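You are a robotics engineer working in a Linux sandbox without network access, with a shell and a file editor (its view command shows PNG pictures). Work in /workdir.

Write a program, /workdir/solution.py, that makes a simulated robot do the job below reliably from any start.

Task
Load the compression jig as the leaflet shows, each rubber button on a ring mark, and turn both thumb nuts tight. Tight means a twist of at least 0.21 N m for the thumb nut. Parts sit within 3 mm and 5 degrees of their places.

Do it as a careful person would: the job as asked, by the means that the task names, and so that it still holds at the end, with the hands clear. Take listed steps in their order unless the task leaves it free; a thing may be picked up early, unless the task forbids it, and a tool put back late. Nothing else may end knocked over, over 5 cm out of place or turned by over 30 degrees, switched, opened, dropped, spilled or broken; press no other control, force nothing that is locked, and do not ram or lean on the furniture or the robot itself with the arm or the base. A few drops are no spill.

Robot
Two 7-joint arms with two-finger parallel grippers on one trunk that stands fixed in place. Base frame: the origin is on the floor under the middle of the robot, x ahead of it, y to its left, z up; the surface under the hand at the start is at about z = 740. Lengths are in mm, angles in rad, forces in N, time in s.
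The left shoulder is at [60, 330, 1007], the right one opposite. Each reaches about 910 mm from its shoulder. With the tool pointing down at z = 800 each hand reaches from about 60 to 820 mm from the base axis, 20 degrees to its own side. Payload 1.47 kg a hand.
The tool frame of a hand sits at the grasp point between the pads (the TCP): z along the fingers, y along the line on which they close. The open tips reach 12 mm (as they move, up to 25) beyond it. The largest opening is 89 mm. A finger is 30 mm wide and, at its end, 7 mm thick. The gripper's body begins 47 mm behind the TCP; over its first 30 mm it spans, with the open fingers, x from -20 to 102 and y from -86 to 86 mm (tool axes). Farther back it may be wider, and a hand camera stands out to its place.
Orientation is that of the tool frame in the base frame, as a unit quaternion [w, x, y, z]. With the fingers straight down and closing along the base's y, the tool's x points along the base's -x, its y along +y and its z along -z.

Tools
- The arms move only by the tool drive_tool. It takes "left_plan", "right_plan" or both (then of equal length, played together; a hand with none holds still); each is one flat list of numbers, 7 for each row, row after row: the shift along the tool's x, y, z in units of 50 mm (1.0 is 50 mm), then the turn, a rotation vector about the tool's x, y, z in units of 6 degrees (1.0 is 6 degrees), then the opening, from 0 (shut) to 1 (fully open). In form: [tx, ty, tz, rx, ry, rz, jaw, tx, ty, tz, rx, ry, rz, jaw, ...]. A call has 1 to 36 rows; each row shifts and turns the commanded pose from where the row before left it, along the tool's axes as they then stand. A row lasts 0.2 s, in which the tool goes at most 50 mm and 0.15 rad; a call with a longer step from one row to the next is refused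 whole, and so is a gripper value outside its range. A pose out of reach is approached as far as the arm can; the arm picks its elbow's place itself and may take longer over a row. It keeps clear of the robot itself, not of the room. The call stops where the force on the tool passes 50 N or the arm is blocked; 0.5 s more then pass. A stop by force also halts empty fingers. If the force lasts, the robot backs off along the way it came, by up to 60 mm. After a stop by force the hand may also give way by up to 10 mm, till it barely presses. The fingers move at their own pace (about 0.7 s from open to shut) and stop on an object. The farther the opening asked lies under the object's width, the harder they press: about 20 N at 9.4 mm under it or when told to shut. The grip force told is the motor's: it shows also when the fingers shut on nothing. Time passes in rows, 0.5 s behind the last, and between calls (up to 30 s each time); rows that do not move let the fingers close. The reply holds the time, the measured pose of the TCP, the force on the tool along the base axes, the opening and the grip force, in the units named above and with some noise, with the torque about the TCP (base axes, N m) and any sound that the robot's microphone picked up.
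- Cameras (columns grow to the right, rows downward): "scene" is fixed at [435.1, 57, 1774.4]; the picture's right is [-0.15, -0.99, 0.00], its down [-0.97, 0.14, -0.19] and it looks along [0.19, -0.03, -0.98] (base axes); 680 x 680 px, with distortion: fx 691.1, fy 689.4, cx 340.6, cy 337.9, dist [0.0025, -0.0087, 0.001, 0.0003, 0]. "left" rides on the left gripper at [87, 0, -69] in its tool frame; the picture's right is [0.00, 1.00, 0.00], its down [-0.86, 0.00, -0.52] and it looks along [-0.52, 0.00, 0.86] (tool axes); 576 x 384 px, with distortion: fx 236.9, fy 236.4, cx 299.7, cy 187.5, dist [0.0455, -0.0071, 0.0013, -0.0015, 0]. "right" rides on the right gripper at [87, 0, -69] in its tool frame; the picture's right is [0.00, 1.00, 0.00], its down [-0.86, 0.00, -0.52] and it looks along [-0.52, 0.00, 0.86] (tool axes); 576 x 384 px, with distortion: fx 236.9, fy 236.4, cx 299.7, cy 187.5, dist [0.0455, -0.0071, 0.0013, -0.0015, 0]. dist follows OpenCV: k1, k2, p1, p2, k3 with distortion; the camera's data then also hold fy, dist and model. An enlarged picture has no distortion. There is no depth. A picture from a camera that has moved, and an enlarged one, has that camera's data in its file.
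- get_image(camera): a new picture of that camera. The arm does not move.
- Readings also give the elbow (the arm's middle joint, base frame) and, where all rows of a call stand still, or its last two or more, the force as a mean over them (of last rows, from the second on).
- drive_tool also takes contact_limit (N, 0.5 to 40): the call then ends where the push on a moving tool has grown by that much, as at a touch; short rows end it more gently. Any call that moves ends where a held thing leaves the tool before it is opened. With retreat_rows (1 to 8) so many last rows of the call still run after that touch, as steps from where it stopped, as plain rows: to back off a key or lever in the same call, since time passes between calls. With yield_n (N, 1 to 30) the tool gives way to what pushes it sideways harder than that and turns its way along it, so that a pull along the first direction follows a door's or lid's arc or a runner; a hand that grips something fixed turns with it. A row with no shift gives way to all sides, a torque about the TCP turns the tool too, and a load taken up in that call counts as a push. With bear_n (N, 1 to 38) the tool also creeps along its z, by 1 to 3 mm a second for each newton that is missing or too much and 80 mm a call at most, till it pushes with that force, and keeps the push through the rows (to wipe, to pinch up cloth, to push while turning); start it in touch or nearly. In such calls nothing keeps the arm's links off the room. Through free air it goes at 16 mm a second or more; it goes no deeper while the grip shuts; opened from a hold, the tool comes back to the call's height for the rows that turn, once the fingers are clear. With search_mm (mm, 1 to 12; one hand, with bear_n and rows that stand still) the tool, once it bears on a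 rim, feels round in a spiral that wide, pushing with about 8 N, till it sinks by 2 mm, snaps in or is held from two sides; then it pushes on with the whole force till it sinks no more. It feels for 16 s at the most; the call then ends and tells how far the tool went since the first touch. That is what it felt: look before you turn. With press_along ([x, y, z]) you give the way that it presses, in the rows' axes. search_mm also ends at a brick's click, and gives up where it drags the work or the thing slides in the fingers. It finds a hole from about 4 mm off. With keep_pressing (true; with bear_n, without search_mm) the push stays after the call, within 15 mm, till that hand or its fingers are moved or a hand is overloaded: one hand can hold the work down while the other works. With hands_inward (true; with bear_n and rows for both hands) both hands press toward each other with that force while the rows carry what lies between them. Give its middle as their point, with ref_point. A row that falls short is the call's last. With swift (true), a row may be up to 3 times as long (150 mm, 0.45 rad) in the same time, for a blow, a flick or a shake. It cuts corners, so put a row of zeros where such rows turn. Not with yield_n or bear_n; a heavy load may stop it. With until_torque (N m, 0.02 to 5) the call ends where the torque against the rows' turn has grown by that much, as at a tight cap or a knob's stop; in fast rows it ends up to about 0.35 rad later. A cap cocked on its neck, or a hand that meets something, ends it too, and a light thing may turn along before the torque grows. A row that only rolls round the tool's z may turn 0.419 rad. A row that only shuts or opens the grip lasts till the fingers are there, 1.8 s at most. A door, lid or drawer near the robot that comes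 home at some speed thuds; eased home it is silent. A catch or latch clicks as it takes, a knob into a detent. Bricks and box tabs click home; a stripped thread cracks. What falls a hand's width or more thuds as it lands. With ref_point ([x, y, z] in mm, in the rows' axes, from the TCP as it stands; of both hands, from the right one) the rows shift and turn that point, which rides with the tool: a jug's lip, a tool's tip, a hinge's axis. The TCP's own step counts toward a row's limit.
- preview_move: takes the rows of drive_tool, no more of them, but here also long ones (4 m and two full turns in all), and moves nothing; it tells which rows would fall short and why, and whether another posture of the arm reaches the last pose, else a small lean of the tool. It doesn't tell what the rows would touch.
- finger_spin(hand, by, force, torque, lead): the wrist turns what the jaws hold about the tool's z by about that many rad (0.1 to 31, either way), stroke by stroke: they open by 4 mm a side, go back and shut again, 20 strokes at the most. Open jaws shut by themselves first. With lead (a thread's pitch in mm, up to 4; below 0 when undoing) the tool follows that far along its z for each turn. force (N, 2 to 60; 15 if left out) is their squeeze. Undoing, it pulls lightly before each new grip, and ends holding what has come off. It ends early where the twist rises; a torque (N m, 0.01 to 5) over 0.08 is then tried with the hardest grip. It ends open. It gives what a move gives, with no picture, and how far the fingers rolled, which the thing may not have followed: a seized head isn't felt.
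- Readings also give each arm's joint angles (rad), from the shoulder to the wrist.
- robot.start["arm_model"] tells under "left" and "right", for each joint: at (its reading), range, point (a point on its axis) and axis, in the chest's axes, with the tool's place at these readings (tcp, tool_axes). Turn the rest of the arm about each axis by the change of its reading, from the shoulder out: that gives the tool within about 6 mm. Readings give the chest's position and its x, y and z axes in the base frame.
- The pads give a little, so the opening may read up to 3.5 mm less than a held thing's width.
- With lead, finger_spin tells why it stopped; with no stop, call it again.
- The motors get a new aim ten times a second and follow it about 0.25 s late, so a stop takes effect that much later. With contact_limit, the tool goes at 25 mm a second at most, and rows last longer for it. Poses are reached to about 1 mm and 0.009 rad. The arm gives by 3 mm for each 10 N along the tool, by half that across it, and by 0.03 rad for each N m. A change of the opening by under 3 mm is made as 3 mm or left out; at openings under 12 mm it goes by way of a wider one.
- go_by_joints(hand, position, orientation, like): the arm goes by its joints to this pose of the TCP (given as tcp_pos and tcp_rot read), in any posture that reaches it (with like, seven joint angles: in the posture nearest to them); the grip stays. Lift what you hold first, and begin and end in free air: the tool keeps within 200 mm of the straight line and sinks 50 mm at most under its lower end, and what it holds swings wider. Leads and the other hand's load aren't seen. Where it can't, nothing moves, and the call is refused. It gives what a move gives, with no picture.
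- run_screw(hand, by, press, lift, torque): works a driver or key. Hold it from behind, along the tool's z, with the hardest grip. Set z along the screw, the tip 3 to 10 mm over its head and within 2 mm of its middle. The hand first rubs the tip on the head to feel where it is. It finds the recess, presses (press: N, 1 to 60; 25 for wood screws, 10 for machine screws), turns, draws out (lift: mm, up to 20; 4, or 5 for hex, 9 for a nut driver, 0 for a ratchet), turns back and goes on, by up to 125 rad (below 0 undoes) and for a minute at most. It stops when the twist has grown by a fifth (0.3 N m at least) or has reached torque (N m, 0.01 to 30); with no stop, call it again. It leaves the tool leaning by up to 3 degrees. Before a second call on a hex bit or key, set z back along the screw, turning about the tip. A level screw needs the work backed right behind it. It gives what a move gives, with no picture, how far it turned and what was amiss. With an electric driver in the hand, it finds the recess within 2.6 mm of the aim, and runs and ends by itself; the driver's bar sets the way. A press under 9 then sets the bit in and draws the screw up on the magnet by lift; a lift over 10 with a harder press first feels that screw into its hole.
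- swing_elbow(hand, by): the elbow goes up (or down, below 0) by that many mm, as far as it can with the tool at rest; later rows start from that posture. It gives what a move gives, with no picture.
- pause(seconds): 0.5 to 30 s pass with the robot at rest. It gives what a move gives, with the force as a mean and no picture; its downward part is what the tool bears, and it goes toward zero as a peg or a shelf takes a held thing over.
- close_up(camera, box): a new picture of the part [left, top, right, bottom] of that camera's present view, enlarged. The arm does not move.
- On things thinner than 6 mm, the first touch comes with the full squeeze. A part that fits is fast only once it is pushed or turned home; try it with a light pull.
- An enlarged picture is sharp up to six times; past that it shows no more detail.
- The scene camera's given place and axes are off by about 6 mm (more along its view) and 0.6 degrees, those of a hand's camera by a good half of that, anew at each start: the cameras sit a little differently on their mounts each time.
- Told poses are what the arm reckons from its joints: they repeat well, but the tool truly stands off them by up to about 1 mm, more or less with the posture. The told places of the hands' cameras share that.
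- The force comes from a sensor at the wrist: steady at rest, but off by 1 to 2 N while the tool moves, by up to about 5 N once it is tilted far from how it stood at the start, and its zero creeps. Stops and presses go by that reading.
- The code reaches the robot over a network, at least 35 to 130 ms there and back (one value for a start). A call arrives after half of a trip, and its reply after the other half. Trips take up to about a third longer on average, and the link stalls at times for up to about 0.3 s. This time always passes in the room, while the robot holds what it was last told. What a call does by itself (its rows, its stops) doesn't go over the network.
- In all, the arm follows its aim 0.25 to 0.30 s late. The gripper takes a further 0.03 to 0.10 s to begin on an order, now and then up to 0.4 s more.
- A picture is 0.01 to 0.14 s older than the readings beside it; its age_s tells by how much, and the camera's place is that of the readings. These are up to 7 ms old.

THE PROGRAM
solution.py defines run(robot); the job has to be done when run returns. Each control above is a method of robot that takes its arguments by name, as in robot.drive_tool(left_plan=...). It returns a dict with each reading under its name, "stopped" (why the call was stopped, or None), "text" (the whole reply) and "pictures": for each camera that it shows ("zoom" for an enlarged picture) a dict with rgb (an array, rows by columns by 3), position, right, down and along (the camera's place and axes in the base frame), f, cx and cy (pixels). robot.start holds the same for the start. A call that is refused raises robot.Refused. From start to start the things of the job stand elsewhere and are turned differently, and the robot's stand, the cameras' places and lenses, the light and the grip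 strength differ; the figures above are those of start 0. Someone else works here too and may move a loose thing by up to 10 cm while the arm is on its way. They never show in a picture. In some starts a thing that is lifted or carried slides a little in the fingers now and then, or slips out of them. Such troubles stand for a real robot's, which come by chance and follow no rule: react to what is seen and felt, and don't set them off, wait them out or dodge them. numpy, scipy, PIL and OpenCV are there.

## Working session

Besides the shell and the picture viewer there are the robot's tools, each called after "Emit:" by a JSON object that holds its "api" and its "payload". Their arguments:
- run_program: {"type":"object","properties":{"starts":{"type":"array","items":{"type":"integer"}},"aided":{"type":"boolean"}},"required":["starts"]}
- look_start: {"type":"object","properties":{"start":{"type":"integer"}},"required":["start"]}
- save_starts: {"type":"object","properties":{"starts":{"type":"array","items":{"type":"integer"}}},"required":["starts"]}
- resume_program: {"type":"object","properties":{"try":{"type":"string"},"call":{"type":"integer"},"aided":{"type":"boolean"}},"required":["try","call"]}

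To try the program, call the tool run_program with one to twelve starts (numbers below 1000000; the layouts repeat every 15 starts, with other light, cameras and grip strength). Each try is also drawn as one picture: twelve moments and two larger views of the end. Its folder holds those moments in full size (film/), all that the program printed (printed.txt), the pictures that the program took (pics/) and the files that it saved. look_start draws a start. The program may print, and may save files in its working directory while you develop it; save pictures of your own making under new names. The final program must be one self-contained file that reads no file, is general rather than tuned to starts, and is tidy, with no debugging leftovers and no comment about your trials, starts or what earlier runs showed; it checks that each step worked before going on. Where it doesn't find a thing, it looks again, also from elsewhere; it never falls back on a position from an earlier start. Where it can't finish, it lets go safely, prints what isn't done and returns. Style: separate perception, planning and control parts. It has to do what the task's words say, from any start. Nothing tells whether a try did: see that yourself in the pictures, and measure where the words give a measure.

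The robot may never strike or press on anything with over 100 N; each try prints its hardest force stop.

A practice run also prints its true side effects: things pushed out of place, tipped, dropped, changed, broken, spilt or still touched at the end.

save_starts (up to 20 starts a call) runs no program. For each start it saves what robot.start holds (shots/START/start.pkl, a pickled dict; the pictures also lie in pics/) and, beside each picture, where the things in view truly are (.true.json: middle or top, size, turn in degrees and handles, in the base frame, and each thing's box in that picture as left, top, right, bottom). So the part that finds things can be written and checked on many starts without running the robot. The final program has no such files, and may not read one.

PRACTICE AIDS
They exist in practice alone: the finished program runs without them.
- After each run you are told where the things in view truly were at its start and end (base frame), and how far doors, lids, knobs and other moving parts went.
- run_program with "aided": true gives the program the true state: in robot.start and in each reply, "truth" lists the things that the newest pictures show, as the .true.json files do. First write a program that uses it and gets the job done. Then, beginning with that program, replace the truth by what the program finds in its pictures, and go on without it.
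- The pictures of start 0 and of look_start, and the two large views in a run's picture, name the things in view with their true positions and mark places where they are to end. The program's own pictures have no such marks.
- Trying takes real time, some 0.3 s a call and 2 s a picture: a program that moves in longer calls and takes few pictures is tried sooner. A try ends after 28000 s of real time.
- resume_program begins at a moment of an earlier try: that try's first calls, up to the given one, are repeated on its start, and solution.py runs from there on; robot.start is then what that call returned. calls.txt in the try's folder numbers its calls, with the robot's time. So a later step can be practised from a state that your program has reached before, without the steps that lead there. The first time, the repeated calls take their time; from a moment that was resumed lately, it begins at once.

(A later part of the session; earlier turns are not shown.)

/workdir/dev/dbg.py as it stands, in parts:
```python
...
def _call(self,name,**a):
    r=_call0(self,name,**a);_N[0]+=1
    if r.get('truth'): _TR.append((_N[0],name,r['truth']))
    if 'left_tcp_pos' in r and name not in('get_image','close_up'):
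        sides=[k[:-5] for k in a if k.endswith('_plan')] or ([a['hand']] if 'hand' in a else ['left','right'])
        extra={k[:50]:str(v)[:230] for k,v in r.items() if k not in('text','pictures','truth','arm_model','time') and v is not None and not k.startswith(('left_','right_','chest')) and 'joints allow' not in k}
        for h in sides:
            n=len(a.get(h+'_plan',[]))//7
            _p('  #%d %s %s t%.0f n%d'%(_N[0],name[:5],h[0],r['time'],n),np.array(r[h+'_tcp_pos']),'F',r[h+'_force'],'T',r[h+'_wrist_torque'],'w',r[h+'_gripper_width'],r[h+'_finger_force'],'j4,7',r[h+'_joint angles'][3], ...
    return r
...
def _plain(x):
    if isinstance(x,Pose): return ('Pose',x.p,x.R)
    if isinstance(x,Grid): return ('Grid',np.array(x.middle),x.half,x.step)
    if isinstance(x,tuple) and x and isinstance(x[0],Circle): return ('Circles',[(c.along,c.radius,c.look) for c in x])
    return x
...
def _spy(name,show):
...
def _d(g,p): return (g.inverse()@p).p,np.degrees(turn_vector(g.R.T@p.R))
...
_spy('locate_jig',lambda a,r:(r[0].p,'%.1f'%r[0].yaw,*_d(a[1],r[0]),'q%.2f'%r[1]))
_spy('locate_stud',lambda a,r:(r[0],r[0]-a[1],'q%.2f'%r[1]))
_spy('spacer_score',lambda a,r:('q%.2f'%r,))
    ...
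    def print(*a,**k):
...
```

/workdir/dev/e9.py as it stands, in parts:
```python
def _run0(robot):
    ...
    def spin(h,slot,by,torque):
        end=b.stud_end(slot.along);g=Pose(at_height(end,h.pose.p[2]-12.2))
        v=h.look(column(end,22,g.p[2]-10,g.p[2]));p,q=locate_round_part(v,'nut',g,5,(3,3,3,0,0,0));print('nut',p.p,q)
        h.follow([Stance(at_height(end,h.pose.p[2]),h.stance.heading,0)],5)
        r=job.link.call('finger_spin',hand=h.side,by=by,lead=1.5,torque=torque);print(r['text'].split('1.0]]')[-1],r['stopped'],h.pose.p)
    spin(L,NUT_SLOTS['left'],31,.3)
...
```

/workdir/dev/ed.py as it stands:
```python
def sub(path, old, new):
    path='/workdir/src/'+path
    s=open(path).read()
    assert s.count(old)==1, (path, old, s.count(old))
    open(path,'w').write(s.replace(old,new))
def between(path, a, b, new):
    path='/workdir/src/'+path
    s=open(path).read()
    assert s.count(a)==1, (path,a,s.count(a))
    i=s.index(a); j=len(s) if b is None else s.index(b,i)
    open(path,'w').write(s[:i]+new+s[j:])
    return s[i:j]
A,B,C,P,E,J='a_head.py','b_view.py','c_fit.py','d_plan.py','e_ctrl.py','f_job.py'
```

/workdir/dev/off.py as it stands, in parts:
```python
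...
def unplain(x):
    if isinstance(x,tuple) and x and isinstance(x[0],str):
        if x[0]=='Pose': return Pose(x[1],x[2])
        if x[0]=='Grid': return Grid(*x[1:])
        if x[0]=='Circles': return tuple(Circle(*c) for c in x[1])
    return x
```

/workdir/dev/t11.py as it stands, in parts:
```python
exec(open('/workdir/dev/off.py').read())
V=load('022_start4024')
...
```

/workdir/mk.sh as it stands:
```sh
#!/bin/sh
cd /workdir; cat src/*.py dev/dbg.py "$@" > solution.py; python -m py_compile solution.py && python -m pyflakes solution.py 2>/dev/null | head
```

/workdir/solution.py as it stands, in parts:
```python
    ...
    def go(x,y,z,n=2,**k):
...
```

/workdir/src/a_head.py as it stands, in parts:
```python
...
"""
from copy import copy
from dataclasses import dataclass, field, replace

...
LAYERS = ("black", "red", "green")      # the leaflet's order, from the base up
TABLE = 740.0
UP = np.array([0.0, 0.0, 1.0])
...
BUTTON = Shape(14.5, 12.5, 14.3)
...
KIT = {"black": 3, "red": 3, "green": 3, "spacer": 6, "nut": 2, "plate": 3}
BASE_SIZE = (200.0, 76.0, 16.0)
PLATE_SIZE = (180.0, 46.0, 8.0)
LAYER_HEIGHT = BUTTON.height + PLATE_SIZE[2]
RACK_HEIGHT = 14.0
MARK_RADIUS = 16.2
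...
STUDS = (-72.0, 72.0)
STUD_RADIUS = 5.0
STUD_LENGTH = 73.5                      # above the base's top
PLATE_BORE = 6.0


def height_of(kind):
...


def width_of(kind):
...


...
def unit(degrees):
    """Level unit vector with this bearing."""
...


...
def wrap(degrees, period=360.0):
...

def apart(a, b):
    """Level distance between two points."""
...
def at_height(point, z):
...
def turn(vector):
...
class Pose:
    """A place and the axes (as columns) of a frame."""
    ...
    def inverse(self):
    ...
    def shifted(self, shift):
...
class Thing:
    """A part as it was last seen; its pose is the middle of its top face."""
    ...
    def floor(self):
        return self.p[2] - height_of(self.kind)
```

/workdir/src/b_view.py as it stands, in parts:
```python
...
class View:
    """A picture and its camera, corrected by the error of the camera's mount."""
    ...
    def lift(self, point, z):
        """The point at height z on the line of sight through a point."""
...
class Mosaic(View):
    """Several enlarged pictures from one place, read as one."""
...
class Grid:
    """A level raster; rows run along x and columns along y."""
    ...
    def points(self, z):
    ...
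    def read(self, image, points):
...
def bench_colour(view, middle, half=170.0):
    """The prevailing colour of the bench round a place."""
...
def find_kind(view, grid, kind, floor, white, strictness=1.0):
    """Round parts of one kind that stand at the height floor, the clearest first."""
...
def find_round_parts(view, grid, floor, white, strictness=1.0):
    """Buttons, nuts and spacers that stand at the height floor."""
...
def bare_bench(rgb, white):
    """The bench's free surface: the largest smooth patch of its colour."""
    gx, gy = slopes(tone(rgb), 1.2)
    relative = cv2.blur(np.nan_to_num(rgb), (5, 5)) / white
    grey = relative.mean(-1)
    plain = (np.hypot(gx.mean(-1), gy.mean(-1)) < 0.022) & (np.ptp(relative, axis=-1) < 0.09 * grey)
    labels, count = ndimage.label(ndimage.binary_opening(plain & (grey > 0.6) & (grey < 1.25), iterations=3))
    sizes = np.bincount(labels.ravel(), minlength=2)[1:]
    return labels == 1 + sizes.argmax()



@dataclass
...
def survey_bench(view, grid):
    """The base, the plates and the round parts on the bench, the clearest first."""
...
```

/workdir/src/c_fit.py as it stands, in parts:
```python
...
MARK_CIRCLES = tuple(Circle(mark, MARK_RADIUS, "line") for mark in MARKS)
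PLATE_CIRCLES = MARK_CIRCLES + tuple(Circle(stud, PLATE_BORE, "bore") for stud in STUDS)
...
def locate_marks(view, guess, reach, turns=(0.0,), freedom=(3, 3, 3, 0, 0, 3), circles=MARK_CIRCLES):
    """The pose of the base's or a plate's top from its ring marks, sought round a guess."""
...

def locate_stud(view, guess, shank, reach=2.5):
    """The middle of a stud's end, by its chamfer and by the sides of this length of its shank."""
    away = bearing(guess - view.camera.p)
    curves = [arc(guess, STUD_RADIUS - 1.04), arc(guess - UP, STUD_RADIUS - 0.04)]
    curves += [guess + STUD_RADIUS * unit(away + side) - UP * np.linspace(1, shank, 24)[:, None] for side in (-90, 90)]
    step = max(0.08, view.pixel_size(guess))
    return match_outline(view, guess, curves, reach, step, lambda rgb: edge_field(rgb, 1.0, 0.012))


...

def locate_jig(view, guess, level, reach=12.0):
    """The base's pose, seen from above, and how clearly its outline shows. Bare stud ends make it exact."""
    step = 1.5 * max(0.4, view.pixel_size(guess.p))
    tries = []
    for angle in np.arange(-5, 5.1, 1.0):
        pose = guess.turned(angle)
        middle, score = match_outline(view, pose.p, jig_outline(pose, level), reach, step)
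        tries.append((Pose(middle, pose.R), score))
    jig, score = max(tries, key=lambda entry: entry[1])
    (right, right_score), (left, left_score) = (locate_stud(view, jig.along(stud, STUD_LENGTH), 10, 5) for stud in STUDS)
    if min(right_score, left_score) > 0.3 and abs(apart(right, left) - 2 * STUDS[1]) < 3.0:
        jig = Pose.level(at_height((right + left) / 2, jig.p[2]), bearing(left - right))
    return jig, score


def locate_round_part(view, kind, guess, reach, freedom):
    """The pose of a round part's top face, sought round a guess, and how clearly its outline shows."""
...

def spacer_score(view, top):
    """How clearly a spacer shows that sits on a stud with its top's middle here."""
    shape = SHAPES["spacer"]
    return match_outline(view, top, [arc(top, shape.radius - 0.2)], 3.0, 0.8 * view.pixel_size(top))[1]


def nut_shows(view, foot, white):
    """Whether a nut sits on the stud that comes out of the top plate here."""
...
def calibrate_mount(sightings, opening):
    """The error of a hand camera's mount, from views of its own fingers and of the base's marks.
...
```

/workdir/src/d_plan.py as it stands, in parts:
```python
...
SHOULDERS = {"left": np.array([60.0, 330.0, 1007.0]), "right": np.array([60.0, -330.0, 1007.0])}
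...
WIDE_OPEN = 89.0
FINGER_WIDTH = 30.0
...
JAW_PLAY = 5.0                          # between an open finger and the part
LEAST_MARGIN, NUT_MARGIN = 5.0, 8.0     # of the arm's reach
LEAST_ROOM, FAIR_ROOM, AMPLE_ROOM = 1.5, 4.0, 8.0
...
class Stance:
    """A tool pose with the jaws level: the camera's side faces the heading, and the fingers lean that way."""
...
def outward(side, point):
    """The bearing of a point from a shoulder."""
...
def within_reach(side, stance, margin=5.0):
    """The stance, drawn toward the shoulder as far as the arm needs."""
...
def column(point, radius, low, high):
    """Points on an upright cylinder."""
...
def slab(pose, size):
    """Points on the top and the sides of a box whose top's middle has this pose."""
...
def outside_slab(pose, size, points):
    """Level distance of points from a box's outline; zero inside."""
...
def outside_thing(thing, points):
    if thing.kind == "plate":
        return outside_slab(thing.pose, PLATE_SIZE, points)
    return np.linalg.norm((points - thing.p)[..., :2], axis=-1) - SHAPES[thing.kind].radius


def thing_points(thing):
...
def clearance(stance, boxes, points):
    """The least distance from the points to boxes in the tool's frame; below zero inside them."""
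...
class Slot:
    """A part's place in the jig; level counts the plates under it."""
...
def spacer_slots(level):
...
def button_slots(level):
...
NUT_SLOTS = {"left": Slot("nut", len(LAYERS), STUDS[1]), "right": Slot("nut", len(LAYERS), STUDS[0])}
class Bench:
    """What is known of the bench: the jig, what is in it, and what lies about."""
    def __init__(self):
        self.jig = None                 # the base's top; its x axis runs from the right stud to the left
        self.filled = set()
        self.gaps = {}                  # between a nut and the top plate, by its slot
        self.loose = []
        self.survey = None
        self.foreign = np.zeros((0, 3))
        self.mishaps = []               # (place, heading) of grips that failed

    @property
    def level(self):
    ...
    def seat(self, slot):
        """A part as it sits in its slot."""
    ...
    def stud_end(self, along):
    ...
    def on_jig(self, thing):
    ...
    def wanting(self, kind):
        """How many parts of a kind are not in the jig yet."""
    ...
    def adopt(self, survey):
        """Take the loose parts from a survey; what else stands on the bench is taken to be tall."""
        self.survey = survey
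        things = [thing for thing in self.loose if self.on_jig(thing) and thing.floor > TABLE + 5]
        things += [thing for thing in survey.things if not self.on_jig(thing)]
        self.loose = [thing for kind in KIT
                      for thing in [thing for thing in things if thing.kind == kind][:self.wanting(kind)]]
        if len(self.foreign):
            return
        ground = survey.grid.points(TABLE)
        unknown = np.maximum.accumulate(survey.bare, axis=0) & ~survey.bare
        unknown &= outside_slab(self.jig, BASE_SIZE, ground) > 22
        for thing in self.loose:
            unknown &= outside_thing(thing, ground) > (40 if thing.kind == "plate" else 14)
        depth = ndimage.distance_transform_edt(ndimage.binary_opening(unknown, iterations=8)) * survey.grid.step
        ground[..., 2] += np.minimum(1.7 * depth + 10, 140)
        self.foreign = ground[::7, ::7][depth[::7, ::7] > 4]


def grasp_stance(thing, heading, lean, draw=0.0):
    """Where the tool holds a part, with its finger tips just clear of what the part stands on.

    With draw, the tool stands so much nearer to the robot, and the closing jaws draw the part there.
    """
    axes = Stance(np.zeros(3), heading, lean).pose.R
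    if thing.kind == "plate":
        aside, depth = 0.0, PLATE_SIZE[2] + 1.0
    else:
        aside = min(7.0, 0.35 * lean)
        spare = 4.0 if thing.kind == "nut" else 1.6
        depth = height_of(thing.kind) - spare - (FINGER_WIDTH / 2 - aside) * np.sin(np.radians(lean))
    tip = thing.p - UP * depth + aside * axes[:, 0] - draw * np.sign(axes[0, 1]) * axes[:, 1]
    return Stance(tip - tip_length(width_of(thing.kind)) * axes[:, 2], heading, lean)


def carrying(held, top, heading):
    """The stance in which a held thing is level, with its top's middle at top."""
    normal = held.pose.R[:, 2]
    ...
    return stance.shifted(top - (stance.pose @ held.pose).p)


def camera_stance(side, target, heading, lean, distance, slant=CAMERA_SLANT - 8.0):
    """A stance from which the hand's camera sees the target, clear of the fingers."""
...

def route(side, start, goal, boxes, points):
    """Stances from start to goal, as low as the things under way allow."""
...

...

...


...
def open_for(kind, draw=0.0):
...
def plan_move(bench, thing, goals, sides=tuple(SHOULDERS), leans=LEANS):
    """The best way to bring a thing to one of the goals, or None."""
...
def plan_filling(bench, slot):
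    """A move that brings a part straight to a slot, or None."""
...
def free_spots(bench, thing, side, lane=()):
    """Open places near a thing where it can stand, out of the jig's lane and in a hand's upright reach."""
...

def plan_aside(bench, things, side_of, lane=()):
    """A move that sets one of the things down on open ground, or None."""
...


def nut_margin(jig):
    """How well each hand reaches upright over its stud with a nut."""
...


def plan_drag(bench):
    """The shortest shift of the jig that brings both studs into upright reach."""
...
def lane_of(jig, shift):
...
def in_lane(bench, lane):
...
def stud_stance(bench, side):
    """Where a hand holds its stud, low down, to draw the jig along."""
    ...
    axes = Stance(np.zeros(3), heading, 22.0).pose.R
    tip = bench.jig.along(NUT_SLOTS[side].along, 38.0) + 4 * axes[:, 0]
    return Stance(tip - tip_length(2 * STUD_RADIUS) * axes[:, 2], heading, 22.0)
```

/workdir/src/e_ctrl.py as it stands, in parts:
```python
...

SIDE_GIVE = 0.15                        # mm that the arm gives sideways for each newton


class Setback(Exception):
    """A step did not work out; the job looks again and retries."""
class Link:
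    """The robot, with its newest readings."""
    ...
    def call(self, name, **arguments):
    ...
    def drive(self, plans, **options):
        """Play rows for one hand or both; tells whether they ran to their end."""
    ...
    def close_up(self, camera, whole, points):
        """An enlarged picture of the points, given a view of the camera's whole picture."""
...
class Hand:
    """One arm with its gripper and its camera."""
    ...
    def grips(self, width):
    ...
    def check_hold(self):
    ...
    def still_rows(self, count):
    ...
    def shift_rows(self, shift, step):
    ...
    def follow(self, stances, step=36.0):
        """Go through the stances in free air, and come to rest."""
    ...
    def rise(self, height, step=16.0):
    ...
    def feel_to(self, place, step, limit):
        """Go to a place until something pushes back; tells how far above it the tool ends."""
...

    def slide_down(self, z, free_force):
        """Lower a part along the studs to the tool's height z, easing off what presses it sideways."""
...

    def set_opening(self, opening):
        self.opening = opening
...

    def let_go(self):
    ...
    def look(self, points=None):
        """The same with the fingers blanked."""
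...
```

```bash
cd /workdir; cp -r src /tmp/src_022; python - <<'E'
exec(open('dev/ed.py').read())
# ---- perception
between(C,'def locate_stud(','    """The middle of a stud','''def locate_plate(view, guess):
    """The pose of a loose plate, which may lie higher or lower than guessed, or slant."""
    tries = []
    for height, pitch in ((guess.p[2] - TABLE, 0), (22, 0), (8, 0), (15, 5), (15, -5), (30, 0),
                          (26, 4), (26, -4), (20, 9), (20, -9)):
        pose = Pose(at_height(guess.p, TABLE + height), Pose.level(guess.p, guess.yaw).R @ turn([0, np.radians(pitch), 0]))
        tries.append(locate_marks(view, pose, 18, (-4, 0, 4), (3, 3, 2, 1, 2, 3), PLATE_CIRCLES))
        if tries[-1][1] > 0.6:
            break
    return max(tries, key=lambda entry: entry[1])


def locate_stud(view, guess, shank, reach=2.5):
''')
sub(C,'def spacer_score(','''def locate_held_part(view, load, ahead):
    """The same for a round part in the jaws. It may have slid down there, which looks like a shift ahead."""
    pose, score = locate_round_part(view, load.kind, load.pose, 8, (4, 4, 0, 0, 0, 0))
    ray = pose.p - view.camera.p
    sunk = ((pose.p - load.p) @ ahead) * ray[2] / (ray @ ahead)
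    top = view.lift(pose.p, load.p[2] - (min(sunk, SLIDE) if sunk > 1.5 else 0.0))
    return Pose(top - 0.5 * ((top - load.p) @ ahead) * ahead, pose.R), score


def spacer_score(''')
sub(A,'PLATE_BORE = 6.0\n','PLATE_BORE = 6.0\nSLIDE = 8.0                             # how far a part may slide down in the jaws unnoticed\n')
sub(C,'def locate_jig(view, guess, level, reach=12.0):','def locate_jig(view, guess, level, reach=12.0, swing=5.0):')
sub(C,'np.arange(-5, 5.1, 1.0)','np.arange(-swing, swing + 0.1)')
sub(B,'''    return labels == 1 + sizes.argmax()


''','''    return labels == 1 + sizes.argmax()

''')
# ---- planning
sub(P,'''        self.mishaps = []               # (place, heading) of grips that failed
''','''        self.mishaps = []               # (place, heading) of grips that failed
        self.doubted = []               # things that a closer look did not bear out
''')
sub(P,'''        things += [thing for thing in survey.things if not self.on_jig(thing)]
''','''        things += [thing for thing in survey.things
                   if not self.on_jig(thing) and not thing.among(self.doubted, 6.0)]
''')
sub(A,'''        return self.p[2] - height_of(self.kind)
''','''        return self.p[2] - height_of(self.kind)

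    def among(self, things, distance):
        return any(other.kind == self.kind and apart(other.p, self.p) < distance for other in things)
''')
between(P,'''    if thing.kind == "plate":
        aside, depth''','    tip = thing.p - UP * depth','''    if thing.kind == "plate" and thing.floor > TABLE + RACK_HEIGHT - 4:
        aside, depth = 0.0, PLATE_SIZE[2] + 1.0
    else:
        aside = min(7.0, 0.35 * lean)
        spare = 4.0 if thing.kind == "nut" else 1.6
        room = thing.p[2] - TABLE if thing.kind == "plate" else height_of(thing.kind)
        depth = room - spare - (FINGER_WIDTH / 2 - aside) * np.sin(np.radians(lean))
''')
sub(P,'def route(','''def parking(side, eye, area):
    """A place of rest beside the robot where the arm hides as little of the area as can be from the eye."""
    sights = area.points(TABLE)[::20, ::20].reshape(-1, 3) - eye
    sights /= np.linalg.norm(sights, axis=1)[:, None]
    sign = np.sign(SHOULDERS[side][1])

    def hidden(place):
        hand = np.linspace(place + UP * 40, place + UP * 265, 8) - eye
        return (np.linalg.norm(np.cross(sights[:, None], hand), axis=-1).min(1) < 70).sum() // 20

    place = min((np.array([x, sign * y, 930.0]) for x, y in ((330, 430), (280, 520), (220, 560))), key=hidden)
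    return Stance(place, outward(side, place) - sign * 80, 0.0)


def route(''')
sub(P,'tip = bench.jig.along(NUT_SLOTS[side].along, 38.0)','tip = bench.jig.along(NUT_SLOTS[side].along, max(38.0, bench.level * LAYER_HEIGHT + 17))')
# ---- control
sub(E,'SIDE_GIVE = 0.15                        # mm that the arm gives sideways for each newton\n\n\n','\n')
between(E,'    def slide_down(','    def set_opening(','''    def raise_elbow(self):
        """Keep to one posture, since the arm's own error changes with the elbow's place."""
        self.link.call("swing_elbow", hand=self.side, by=200.0)
        self.check_hold()

    def seek_stud(self):
        """Bear down with the held part and feel round; tells whether it sank over a stud."""
        plan = {self.side + "_plan": self.still_rows(1)[0] * 2}
        down = [float(value) for value in -self.pose.R[2]]
        reply = self.link.call("drive_tool", **plan, bear_n=5.0, search_mm=4.0, press_along=down)
        self.check_hold()
        return "sank" in (reply["stopped"] or "")

    def lower_to(self, floor, step, limit):
        """Lower the held part's underside to a height; tells how far above it the part ends."""
        return self.feel_to(self.pose.p + UP * (floor - self.load.floor), step, limit)

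''')
E
cat > src/f_job.py <<'E'
# ---------------------------------------------------------------------------
# The job
# ---------------------------------------------------------------------------

WORK_AREA = Grid((700.0, -45.0), (235.0, 430.0))
LOOKOUTS = [np.array([x, y, TABLE]) for x in (570.0, 780.0) for y in (-40.0, -310.0, 230.0)]
HOVER = 58.0                            # above a grip, for the last look at a part
SEATED = 2.4                            # the most that a button may be off its mark
PITCH = 1.5
TWIST = 0.3                             # N m, with a margin over what counts as tight
LONGEST_SPIN = 17.0                     # rad in one call
PATIENCE = 10                           # setbacks in a row without progress


class Job:
    def __init__(self, robot):
        self.link = Link(robot)
        self.hands = {side: Hand(self.link, side) for side in SHOULDERS}
        eye = View(self.link.lenses["scene"]).camera.p
        self.parking = {side: parking(side, eye, WORK_AREA) for side in SHOULDERS}
        self.bench = Bench()
        self.scene_mount = np.zeros(6)
        self.ready = False              # the jig is found and the cameras are squared
        self.origin = None              # where the part in the hand was taken from
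        self.setbacks = 0

    @property
    def variation(self):
        """A number between -1 and 1 that changes with each setback, so that no look is just repeated."""
        return float(np.sin(2.4 * self.setbacks))

    # Getting about

    def move_to(self, hand, goal):
        way = route(hand.side, hand.stance, goal, hand.boxes, self.bench.points())
        hand.follow(way, 26.0 if hand.held else 36.0)

    def travel(self, hand, goal):
        """Go to a place of work, with the other hand out of the way."""
        for other in self.hands.values():
            if other is not hand:
                self.park(other)
        self.move_to(hand, goal)
        hand.raise_elbow()

    def park(self, hand):
        if np.linalg.norm(hand.pose.p - self.parking[hand.side].p) > 15:
            self.move_to(hand, self.parking[hand.side])

    def park_both(self):
        for hand in self.hands.values():
            self.park(hand)

    # Looking

    def scene_view(self):
        self.park_both()
        whole = View(self.link.lenses["scene"], self.scene_mount)
        length, width = WORK_AREA.half
        middle = at_height(WORK_AREA.middle, TABLE)
        halves = [middle + [(x, y, 0) for x in (-length, length) for y in ends] for ends in ((-width, 15), (-15, width))]
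        return Mosaic([self.link.close_up("scene", whole, corners) for corners in halves], self.scene_mount)

    def survey(self):
        self.bench.adopt(survey_bench(self.scene_view(), WORK_AREA))

    def search(self, kind):
        """Look for a thing that the scene camera does not show, with the hands' cameras."""
        for place in LOOKOUTS:
            hand = self.hands["left" if place[1] > 0 else "right"]
            hand.opening = WIDE_OPEN
            heading = outward(hand.side, place) + 25 * self.variation
            self.travel(hand, camera_stance(hand.side, place, heading, 22, 280, 12))
            for thing in survey_bench(hand.look(), Grid(place, 190)).things:
                if thing.kind == kind and (kind == "base" or not self.bench.on_jig(thing)):
                    return thing
        raise Setback(f"no {kind} part is in sight")

    def find_jig(self):
        """Find the empty base, and use its ring marks to square all three cameras with the arms."""
        view = self.scene_view()
        survey = survey_bench(view, WORK_AREA)
        bases = [thing for thing in survey.things if thing.kind == "base" and not thing.among(self.bench.doubted, 10)]
        self.bench.jig = (bases[0] if bases else self.search("base")).pose
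        self.bench.adopt(survey)
        for hand in self.hands.values():
            if not hand.calibrated:
                self.calibrate(hand)
        if bases:
            self.scene_mount[:3] += view.told.R.T @ at_height(self.bench.jig.p - bases[0].p, 0.0)
        self.bench.foreign = np.zeros((0, 3))
        self.survey()
        self.ready = True

    def calibrate(self, hand):
        sightings = []
        inward = 1 if hand.side == "right" else -1
        jig = self.bench.jig
        for swing, lean in ((-60, 10), (20, 25), (85, 5)):
            heading = outward(hand.side, jig.p) + inward * swing + 15 * self.variation
            self.travel(hand, camera_stance(hand.side, jig.p, heading, lean, 215))
            view = hand.view()
            pose, share = locate_marks(view, jig, 20 if sightings else 40, (-3, 0, 3), (5, 5, 8, 0, 0, 3))
            if share < 0.6:
                self.bench.doubted += [] if sightings else [Thing("base", jig)]
                raise Setback("the jig's ring marks do not show")
            sightings.append((view, hand.pose, pose))
            jig = Pose(at_height(pose.p, jig.p[2]), pose.R)
        mount, jig, miss = calibrate_mount(sightings, hand.width)
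        if miss > 1.5:
            raise Setback("the views of the jig do not agree")
        hand.mount, hand.calibrated = mount, True
        hand.white = np.median([bench_colour(view, jig.p) for view, _, _ in sightings], axis=0)
        self.bench.jig = Pose(at_height(jig.p, TABLE + BASE_SIZE[2]), jig.R)

    def sight_jig(self, hand):
        """Stand over the jig and measure its place; returns the view."""
        bench = self.bench
        hand.opening = WIDE_OPEN
        self.travel(hand, camera_stance(hand.side, bench.jig.p, bench.jig.yaw - 90 + 10 * self.variation, 20, 220))
        view = hand.look(slab(bench.jig, (270, 110, 0)))
        jig, score = locate_jig(view, bench.jig, bench.level)
        if score < 0.35:
            jig, score = locate_jig(self.scene_view(), bench.jig, bench.level, 120, 30)
            bench.jig = jig if score > 0.35 else bench.jig
            raise Setback("the jig is no longer where it was")
        bench.jig = jig
        return view

    def inspect(self, hand):
        """Look down on the jig: where it stands, and what lies on its top layer."""
        bench = self.bench
        view = self.sight_jig(hand)
        level = bench.level
        if level == len(LAYERS):
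            slots = set(NUT_SLOTS.values())
            on_studs = {slot for slot in slots if nut_shows(view, bench.deck(level).along(slot.along), hand.white)}
            bench.gaps = {slot: bench.gaps.get(slot, 6.0) for slot in on_studs}
        elif bench.filled >= set(button_slots(level)) and locate_marks(view, bench.deck(level + 1), 3)[1] > 0.8:
            bench.filled.add(Slot("plate", level))
            return
        else:
            slots = set(spacer_slots(level) + button_slots(level))
            on_studs = {slot for slot in spacer_slots(level) if spacer_score(view, bench.seat(slot).p) > 0.3}
        bench.filled = bench.filled - slots | on_studs
        deck = bench.deck(level)
        size = PLATE_SIZE if level else BASE_SIZE
        bench.loose = [thing for thing in bench.loose if not bench.on_jig(thing)]
        for thing in find_round_parts(view, Grid(deck.p, 105, 0.7), deck.p[2], hand.white, 0.9):
            if outside_slab(deck, size, thing.p) > 0 or min(apart(thing.p, deck.along(stud)) for stud in STUDS) < 15:
                continue
            thing.pose = locate_round_part(view, thing.kind, thing.pose, 2, (2, 2, 0, 0, 0, 0))[0]
            seated = {slot for slot in slots if thing.among([bench.seat(slot)], SEATED)}
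            bench.filled |= seated
            bench.loose += [] if seated else [thing]

    def sight_loose(self, hand, thing):
        """Where a loose part is exactly, and which other parts show round it."""
        view = hand.look()
        if thing.kind == "plate":
            pose, share = locate_plate(view, thing.pose)
            if share > 0.45:
                return Thing("plate", pose), []
        else:
            for found in find_kind(view, Grid(thing.p, 42, 0.6), thing.kind, thing.floor, hand.white, 0.75):
                pose, score = locate_round_part(view, thing.kind, found.pose, 3, (2, 2, 0, 0, 0, 0))
                if apart(pose.p, thing.p) < 15 and score > 0.55:
                    others = find_round_parts(view, Grid(thing.p, 75), thing.floor, hand.white)
                    return Thing(thing.kind, pose), [other for other in others if apart(other.p, pose.p) > 20]
        self.bench.doubted.append(thing)
        raise Setback(f"the {thing.kind} part is no longer where it was")

    def sight_load(self, hand, view):
        """Measure how the held part lies in the jaws."""
        load = hand.load
        if load.kind == "plate":
            pose, score = locate_marks(view, load.pose, 10, (0,), (3, 3, 3, 0.5, 3, 1), PLATE_CIRCLES)
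        else:
            pose, score = locate_held_part(view, load, unit(hand.stance.heading))
        if score < 0.15:
            raise Setback(f"the {load.kind} part does not lie square in the hand")
        hand.held = Thing(load.kind, hand.pose.inverse() @ pose)

    def sight_stud(self, view, along):
        """Correct the jig's place by the end of one stud."""
        expected = self.bench.stud_end(along)
        end, score = locate_stud(view, expected, 15, 6)
        if score < (0.25 if apart(end, expected) < 2.5 else 0.45):
            raise Setback("the stud does not show")
        self.bench.jig = self.bench.jig.shifted(end - expected)

    # Handling parts

    def take(self, move):
        hand, bench, grip = self.hands[move.side], self.bench, move.take
        kind = move.thing.kind
        hand.opening = open_for(kind, grip.draw)
        stance = grasp_stance(move.thing, grip.heading, move.lean, grip.draw)
        self.travel(hand, within_reach(hand.side, stance.shifted(UP * HOVER), 8.0))
        thing, others = self.sight_loose(hand, move.thing)
        bench.mishaps.append((thing.p, grip.heading))
        heading = grip.heading + (wrap(thing.pose.yaw - grip.heading, 180) if kind == "plate" else 0.0)
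        stance = grasp_stance(thing, heading, move.lean, grip.draw)
        if any(clearance(stance, hand.boxes, thing_points(other)) < 0.5 for other in others):
            raise Setback(f"something lies too close to the {kind} part")
        hand.follow([within_reach(hand.side, stance.shifted(UP * rise), 3.0) for rise in (45, height_of(kind) + 5)], 16)
        if hand.feel_to(stance.p, 2.5, 4.0) > 2.5:
            raise Setback(f"a finger met something beside the {kind} part")
        hand.set_opening(0.0)
        if not hand.grips(width_of(kind)):
            raise Setback(f"the jaws did not close on the {kind} part")
        bench.mishaps.pop()
        bench.loose.remove(move.thing)
        hand.held = gripped(thing, hand.stance)
        self.origin = Thing(kind, Pose.level(hand.load.p, heading))
        hand.rise(24.0)
        return hand

    def set_down(self, hand, goal, heading):
        """Stand the held part on what lies at a place, and let go."""
        self.travel(hand, carrying(hand.held, goal.p + UP * (SLIDE + 8), heading))
        hand.lower_to(goal.floor, 2.0, 3.0)
        hand.let_go()
        self.bench.loose.append(goal)
        hand.rise(26.0)

    def set_aside(self, move):
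        self.set_down(self.take(move), move.goal, move.put.heading)

    def present(self, hand, top, heading):
        """Hold the part higher than the studs and beside its place, so that the camera sees both."""
        top = at_height(top, self.bench.stud_end(0)[2] + height_of(hand.held.kind) + 14)
        self.travel(hand, within_reach(hand.side, carrying(hand.held, top, heading)))

    def withdraw(self, hand):
        """Rise straight up until the finger tips and what they hold are above the studs."""
        lowest = hand.load.floor - 2 if hand.held else hand.pose.p[2] - 24
        hand.rise(max(self.bench.stud_end(0)[2] + 10 - lowest, 16.0))

    def seat_button(self, hand, slot, heading):
        bench = self.bench
        self.present(hand, bench.seat(slot).p - (14 + hand.stance.lean) * unit(heading), heading)
        deck = bench.deck(slot.level)
        free = [other.along for other in button_slots(slot.level) if other not in bench.filled]
        marks = np.concatenate([column(deck.along(mark), MARK_RADIUS + 8, deck.p[2], deck.p[2]) for mark in free])
        view = hand.look(np.concatenate([marks, column(hand.load.p, 22, hand.load.floor, hand.load.p[2])]))
        self.sight_load(hand, view)
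        circles = tuple(circle for circle in MARK_CIRCLES if circle.along in free)
        seen, share = locate_marks(view, deck, 7, (0,), (3, 3, 0, 0, 0, 1), circles)
        if share < 0.35:
            raise Setback("the ring mark does not show")
        stance = carrying(hand.held, seen.along(slot.along, BUTTON.height), heading)
        above = within_reach(hand.side, replace(stance, p=at_height(stance.p, hand.pose.p[2])), 3.0)
        hand.follow([above, stance.shifted(UP * (SLIDE + 8))], 14)
        if hand.feel_to(stance.p, 2.0, 3.0) > SLIDE:
            raise Setback("the button met something on its way down")
        hand.let_go()

    def aim_at_stud(self, hand, slot, heading):
        """Measure the held part against a stud's end, and stand with it right above its place."""
        bench = self.bench
        if slot.kind == "plate":
            heading += wrap(bench.jig.yaw - heading, 180)
            along = max(STUDS, key=lambda stud: bench.stud_end(stud) @ unit(heading))
            self.present(hand, bench.seat(slot).p + (44 + 4 * self.variation) * bench.jig.R[:, 1], heading)
            self.sight_load(hand, hand.look())
            heading += wrap(hand.stance.heading - hand.load.pose.yaw, 180)
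            end = bench.stud_end(along)
            view = hand.look(column(end, 22, end[2] - 18, end[2]))
        else:
            along = slot.along
            self.present(hand, bench.seat(slot).p - (18 + 0.4 * hand.stance.lean) * unit(heading), heading)
            end, load = bench.stud_end(along), hand.load
            view = hand.look(np.concatenate([column(load.p, 20, load.floor - 4, load.p[2]),
                                             column(end, 13, end[2] - 18, end[2])]))
            self.sight_load(hand, view)
        self.sight_stud(view, along)
        stance = carrying(hand.held, at_height(bench.seat(slot).p, end[2] + height_of(slot.kind) + 6), heading)
        hand.follow([stance.shifted(UP * 4), stance], 6.0)

    def thread_on(self, hand, slot, heading):
        """Bring a spacer or a plate over the studs and lower it to its seat."""
        end, floor = self.bench.stud_end(0)[2], self.bench.seat(slot).floor
        for _ in range(2):
            self.aim_at_stud(hand, slot, heading)
            if hand.lower_to(end - 6, 1.5, 4.0) < 2.0 or hand.seek_stud():
                break
            self.withdraw(hand)
        else:
            raise Setback(f"the {slot.kind} does not go onto the stud")
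        for _ in range(5):
            if hand.lower_to(floor, 3.5, 7.0) < SLIDE:
                return hand.let_go()
            hand.seek_stud()
        self.withdraw(hand)
        raise Setback(f"the {slot.kind} does not go down to its seat")

    def start_nut(self, hand, slot, heading):
        """Set a nut over its stud's end and give it its first turns."""
        end = self.bench.stud_end(slot.along)[2]
        for _ in range(2):
            self.aim_at_stud(hand, slot, heading)
            if hand.lower_to(end - 8, 1.0, 3.0) > 1.0 and hand.seek_stud() and hand.load.floor > end - 9:
                break
            self.withdraw(hand)
        else:
            raise Setback("the nut does not go over its stud")
        self.bench.gaps[slot] = min(hand.load.floor, end - 3) - self.bench.deck(slot.level).p[2]
        hand.held = None
        self.spin(slot, LONGEST_SPIN)

    def fill(self, slot):
        """Bring a part to a slot, by way of a nearer place if no one grip serves at both ends."""
        bench = self.bench
        self.clear_deck()
        if not any(thing.kind == slot.kind for thing in bench.loose):
            bench.loose.append(self.search(slot.kind))
        for _ in range(4):
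            if move := plan_filling(bench, slot):
                break
            if not (move := plan_easing(bench, slot)):
                raise Setback(f"no {slot.kind} part can be gripped")
            self.set_aside(move)
        else:
            raise Setback(f"no {slot.kind} part can be brought to the jig")
        hand = self.take(move)
        ways = {"spacer": self.thread_on, "plate": self.thread_on, "nut": self.start_nut}
        ways.get(slot.kind, self.seat_button)(hand, slot, move.put.heading)
        bench.filled.add(slot)
        self.withdraw(hand)

    def spin(self, slot, angle):
        """Turn the nut between the jaws; tells how far it went and whether it is tight."""
        hand = self.hands[slot.side]
        reply = self.link.call("finger_spin", hand=hand.side, by=float(angle), lead=PITCH, torque=TWIST)
        hand.opening = hand.width
        rolled = float(reply["fingers rolled"])
        self.bench.gaps[slot] -= PITCH * rolled / (2 * np.pi)
        return rolled, "torque" in (reply["stopped"] or "")

    def sight_nut(self, slot):
        """Stand over a nut on its stud and measure its place and height."""
        hand, nut = self.hands[slot.side], self.bench.seat(slot)
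        hand.opening = open_for("nut") + 6
        stance = grasp_stance(nut, outward(hand.side, nut.p), 0.0)
        above = within_reach(hand.side, stance.shifted(UP * 26 - 6 * unit(stance.heading)))
        if apart(hand.pose.p, nut.p) < 12:
            hand.follow([above], 12.0)
        else:
            self.travel(hand, above)
        view = hand.look(column(nut.p, 25, nut.floor, nut.p[2] + 4))
        pose, score = locate_round_part(view, "nut", nut.pose, 9, (4, 4, 4, 0, 0, 0))
        if score < 0.4:
            raise Setback("the nut does not show on its stud")
        self.bench.gaps[slot] += pose.p[2] - nut.p[2]
        return Thing("nut", pose)

    def turn_nut(self, slot, nut, angle):
        hand = self.hands[slot.side]
        stance = grasp_stance(nut, outward(hand.side, nut.p), 0.0)
        hand.follow([stance.shifted(UP * 17), stance], 6.0)
        outcome = self.spin(slot, angle)
        hand.rise(22.0)
        return outcome

    # The steps

    def clear_deck(self):
        """Set aside what lies loose on the jig."""
        bench = self.bench
        while strays := [thing for thing in bench.loose if bench.on_jig(thing) and thing.floor > TABLE + 5]:
            if not (move := plan_aside(bench, strays)):
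                raise Setback(f"the {strays[0].kind} part that lies on the jig can't be gripped")
            self.set_aside(move)

    def fill_all(self, slots):
        for slot in slots:
            if slot not in self.bench.filled:
                self.fill(slot)

    def draw_near(self):
        """Clear a lane and draw the jig by its studs until the hands can stand upright over them."""
        bench = self.bench
        for _ in range(12):
            if nut_margin(bench.jig) > LEAST_MARGIN - 1:
                return
            self.survey()
            shift = plan_drag(bench)
            lane = lane_of(bench.jig, shift)
            if not in_lane(bench, lane):
                self.drag(shift)
                self.inspect(self.hands["left"])
            while in_lane(bench, lane):
                if not (move := plan_aside(bench, in_lane(bench, lane), lane)):
                    raise Setback("the way of the jig can't be cleared")
                self.set_aside(move)
        raise Setback("the jig does not come within reach")

    def drag(self, shift):
        hands = self.hands.values()
        for hand in hands:
            stance = stud_stance(self.bench, hand.side)
            hand.opening = 28.0
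            self.move_to(hand, stance.shifted(UP * 50))
            if hand.feel_to(stance.p, 5.0, 5.0) > 4:
                raise Setback("a finger met something beside a stud")
        self.set_openings(0.0)
        if not all(hand.grips(2 * STUD_RADIUS) for hand in hands):
            raise Setback("the jaws did not close on the studs")
        starts = {hand: hand.pose.p for hand in hands}
        for share in (0.3, 0.7, 1.0):
            plans = {hand.side: hand.shift_rows(starts[hand] + share * shift - hand.pose.p, 3.0) for hand in hands}
            self.link.drive(plans, contact_limit=20)
        moved = np.mean([hand.pose.p - starts[hand] for hand in hands], axis=0)
        self.bench.jig = self.bench.jig.shifted(at_height(moved, 0.0))
        self.set_openings(28.0)
        for hand in hands:
            self.withdraw(hand)

    def set_openings(self, opening):
        for hand in self.hands.values():
            hand.opening = opening
        self.link.drive({side: hand.still_rows(1) for side, hand in self.hands.items()})

    def load_layer(self, level):
        """Spacers, buttons and, once a look has borne these out, the plate."""
        bench = self.bench
        slots = spacer_slots(level) + button_slots(level)
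        for _ in range(3):
            self.fill_all(slots)
            self.inspect(self.hands["left"])
            if bench.filled >= set(slots):
                break
        else:
            raise Setback(f"the {LAYERS[level]} layer does not come right")
        self.fill_all([Slot("plate", level)])
        if locate_marks(self.sight_jig(self.hands["left"]), bench.deck(level + 1), 3)[1] < 0.5:
            bench.filled.remove(Slot("plate", level))
            raise Setback("the plate does not lie on its buttons")

    def fit_nut(self, slot):
        """Put a nut on its stud and run it down to the top plate."""
        self.fill_all([slot])
        for _ in range(5):
            nut = self.sight_nut(slot)
            gap = self.bench.gaps[slot]
            if gap < 1.0 or self.turn_nut(slot, nut, min(2 * np.pi * (gap - 0.3) / PITCH, LONGEST_SPIN))[1]:
                return
        raise Setback("the nut does not run down its stud")

    def tighten(self):
        """Turn the nuts by turns, so that the plates stay level, until neither gives any more."""
        other_is_tight = False
        for slot in list(NUT_SLOTS.values())[::-1] * 8:
            rolled, tight = self.turn_nut(slot, self.sight_nut(slot), 2 * np.pi)
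            if tight and other_is_tight and rolled < 0.2:
                return
            other_is_tight = tight
        raise Setback("the nuts do not get tight")

    def proceed(self):
        """Do whatever is still to be done."""
        bench = self.bench
        if not self.ready:
            self.find_jig()
        if bench.level == 0:
            self.fill_all(spacer_slots(0))
        self.draw_near()
        while bench.level < len(LAYERS):
            self.load_layer(bench.level)
        for slot in NUT_SLOTS.values():
            self.fit_nut(slot)
        self.tighten()
        self.park_both()

    # Keeping on

    def free_hands(self):
        for hand in self.hands.values():
            if hand.held and hand.grips(width_of(hand.held.kind)):
                self.set_down(hand, self.origin, self.origin.pose.yaw)
            elif hand.opening == 0:
                hand.held = None
                hand.set_opening(min(max(hand.width + 2 * JAW_PLAY, 20.0), WIDE_OPEN))
        self.park_both()

    def recover(self):
        """Free the hands and look at everything afresh."""
        self.free_hands()
        if self.ready:
            self.inspect(self.hands["right" if self.setbacks % 2 else "left"])
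            self.survey()

    def work(self):
        """Tells whether the job got done."""
        most_filled = stalled = 0
        while stalled < PATIENCE:
            try:
                if self.setbacks:
                    self.recover()
                self.proceed()
                return True
            except Setback as setback:
                print("Setback:", setback)
                self.setbacks += 1
                stalled = 1 if len(self.bench.filled) > most_filled else stalled + 1
                most_filled = max(most_filled, len(self.bench.filled))
        return False

    def give_up(self):
        """Leave things safely, and say what is not done."""
        for _ in range(3):
            with suppress(Setback):
                self.free_hands()
                break
        missing = [f"{self.bench.wanting(kind)} {kind}" for kind in KIT if self.bench.wanting(kind)]
        print("Not done: the nuts are not tight; parts not in the jig:", ", ".join(missing) or "none")


def run(robot):
    job = Job(robot)
    if not job.work():
        job.give_up()
E
python - <<'E'
exec(open('/workdir/dev/ed.py').read())
sub(A,'from copy import copy\n','from contextlib import suppress\nfrom copy import copy\n')
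sub(P,'def carrying(','''def gripped(thing, stance):
    """A thing in the tool's frame, once the jaws have centred and squared it."""
    normal = thing.pose.R[:, 2]
    pitch = np.arctan2(normal @ unit(stance.heading), normal[2])
    held = stance.pose.inverse() @ Pose.level(thing.p, stance.heading)
    return Thing(thing.kind, Pose(held.p * [1, 0, 1], held.R @ turn([0.0, pitch, 0.0])))


def carrying(''')
between(P,'def plan_aside(','def nut_margin','''def plan_aside(bench, things, lane=(), side=None):
    """A move that sets one of the things down on open ground, or None."""
    moves = []
    for thing in things:
        user = side or ("left" if thing.kind == "nut" or thing.p[1] > 0 else "right")
        move = plan_move(bench, thing, free_spots(bench, thing, user, lane))
        if move and move.room > FAIR_ROOM:
            return move
        moves += [move] if move and move.room > LEAST_ROOM else []
    return max(moves, key=lambda move: move.room, default=None)


def plan_easing(bench, slot):
    """A move that sets a part for the slot in a handier place, or else takes its neighbour away; or None."""
    parts = [thing for thing in bench.loose if thing.kind == slot.kind]
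    others = [thing for thing in bench.loose if thing.kind not in (slot.kind, "plate")]

    def distance(thing):
        return min(outside_thing(part, thing.p) for part in parts)

    neighbours = sorted((thing for thing in others if distance(thing) < 45), key=distance)
    side = "right" if slot.kind in LAYERS else slot.side
    return slot.kind != "plate" and plan_aside(bench, parts, side=side) or plan_aside(bench, neighbours)


''')
E
python - <<'E'
s=open('/workdir/dev/dbg.py').read()
s=s.replace("_spy('locate_stud'","_spy('locate_held_part',lambda a,r:(a[1].kind,r[0].p,*_d(a[1].pose,r[0]),'q%.2f'%r[1]))\n_spy('locate_plate',lambda a,r:(r[0].p,*_d(a[1],r[0]),'q%.2f'%r[1]))\n_spy('locate_stud'")
s=s.replace("    if isinstance(x,Grid):","    if isinstance(x,Thing): return ('Thing',x.kind,x.pose.p,x.pose.R)\n    if isinstance(x,Grid):")
s=s.replace("'j4,7',r[h+'_joint angles'][3]","'j4,7',r[h+'_joint angles'][2]")
s=s.replace("and 'joints allow' not in k}","and 'joints allow' not in k and not k.startswith('stopped in')}")
open('/workdir/dev/dbg.py','w').write(s)
s=open('/workdir/dev/off.py').read()
s=s.replace("        if x[0]=='Grid'","        if x[0]=='Thing': return Thing(x[1],Pose(x[2],x[3]))\n        if x[0]=='Grid'")
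open('/workdir/dev/off.py','w').write(s)
E
cd /workdir; tail -c 200 src/b_view.py | cat -A | tail -3; for f in src/[a-e]*.py; do python - "$f" <<'E'
import sys
s=open(sys.argv[1]).read().rstrip('\n')+'\n\n\n';open(sys.argv[1],'w').write(s)
E
done; ./mk.sh; python - <<'E'
exec(open('/workdir/dev/off.py').read())
import re
for run in ('022_start4034','022_start4021','022_start4031','022_start4032'):
    V=load(run);out=[];sc=[]
    for n,v in V.items():
        for name,a in v.args:
            a=[unplain(x) for x in a]
            if name=='locate_round_part' and a[3][2]==1.5:
                ahead=at_height(v.tool.R[:,0],0);ahead/=np.linalg.norm(ahead)
                p,s=locate_held_part(v,Thing(a[0],a[1]),ahead);d=p.p-a[1].p
                out.append('%d%s %.1f,%.1f q%.1f'%(n,a[0][:2],d@ahead,d[2],s))
            if name=='locate_round_part' and a[2]==3:
                sc.append(round(locate_round_part(v,*a)[1],2))
    print(run,' | '.join(out[:24]),sorted(sc)[:5])
for cam in [(113,883,1604),(397,-544,1600),(98,-215,2203),(266,-341,1845),(405,284,1727),(200,600,1650)]:
    print(cam,[parking(s,np.array(cam,float),WORK_AREA).p for s in SHOULDERS])
E
```

```text
        bar.pose = Pose(view.lift(bar.p, z), bar.pose.R)$
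    return Survey(grid, bare, sorted(parts + bars, key=lambda thing: -thing.score))$
$
022_start4034 28sp 0.1,0.0 q0.6 | 41sp 0.0,0.0 q0.6 | 71bl 0.1,0.0 q0.3 [0.79, 0.81, 0.92]
022_start4021 28sp -0.0,-2.9 q0.6 | 42sp -0.0,-1.8 q0.5 | 86bl -0.0,0.0 q0.4 | 99bl 0.1,0.0 q0.4 | 111bl 0.1,0.0 q0.4 | 140sp 0.1,0.0 q0.7 | 154sp 0.1,0.0 q0.6 | 169re 0.0,-3.6 q0.2 | 181re 0.4,0.0 q0.4 | 193re -0.0,0.0 q0.5 | 222sp 0.2,0.0 q0.6 | 250sp -0.4,0.0 q0.7 | 264gr 0.3,0.0 q0.4 | 276gr 0.1,0.0 q0.4 | 288gr 0.0,-1.8 q0.4 | 313gr 0.1,0.0 q0.3 | 340nu 0.1,0.0 q0.7 | 345nu -0.2,0.0 q0.8 | 350nu 0.1,0.0 q0.8 | 370nu 0.3,0.0 q0.7 [0.67, 0.76, 0.77, 0.8, 0.81]
022_start4031 28sp 0.2,0.0 q0.6 | 41sp -0.0,-1.9 q0.6 | 95bl -0.1,0.0 q0.4 | 108bl 0.1,0.0 q0.3 | 120bl 0.0,-4.4 q0.3 | 149sp 0.2,0.0 q0.7 | 163sp 0.1,0.0 q0.6 | 177re 0.3,0.0 q0.3 | 189re 0.1,0.0 q0.3 | 201re 0.0,-1.8 q0.4 | 227re 0.3,0.0 q0.3 | 256sp 0.5,0.0 q0.6 | 271sp 0.3,0.0 q0.6 | 285gr 0.3,0.0 q0.3 | 297gr 0.2,0.0 q0.3 | 309gr 0.3,0.0 q0.4 [0.77, 0.79, 0.8, 0.8, 0.81]
022_start4032 28sp -0.0,0.0 q0.6 | 41sp -0.0,-3.3 q0.6 | 71bl -0.1,0.0 q0.4 | 84bl -0.5,0.0 q0.3 | 96bl -0.4,0.0 q0.4 | 125sp 0.1,0.0 q0.6 | 139sp -0.2,0.0 q0.6 | 153re -0.0,0.0 q0.3 | 165re 0.1,0.0 q0.3 | 177re -0.0,0.0 q0.4 | 203re -0.0,0.0 q0.3 | 229re 0.2,0.0 q0.3 | 265re 0.1,0.0 q0.4 | 278re -0.2,0.0 q0.3 | 308re -0.1,0.0 q0.3 | 336sp 0.1,0.0 q0.6 | 350sp 0.5,0.0 q0.6 | 364gr -0.4,0.0 q0.3 | 376gr -0.2,0.0 q0.3 | 388gr -0.2,0.0 q0.4 | 416nu -0.1,0.0 q0.7 | 421nu -0.0,0.0 q0.8 | 441nu 0.3,0.0 q0.6 [0.77, 0.79, 0.79, 0.8, 0.81]
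(113, 883, 1604) [array([220., 560., 930.]), array([ 330., -430.,  930.])]
(397, -544, 1600) [array([330., 430., 930.]), array([ 330., -430.,  930.])]
(98, -215, 2203) [array([330., 430., 930.]), array([ 330., -430.,  930.])]
(266, -341, 1845) [array([330., 430., 930.]), array([ 330., -430.,  930.])]
(405, 284, 1727) [array([330., 430., 930.]), array([ 330., -430.,  930.])]
(200, 600, 1650) [array([280., 520., 930.]), array([ 330., -430.,  930.])]
```

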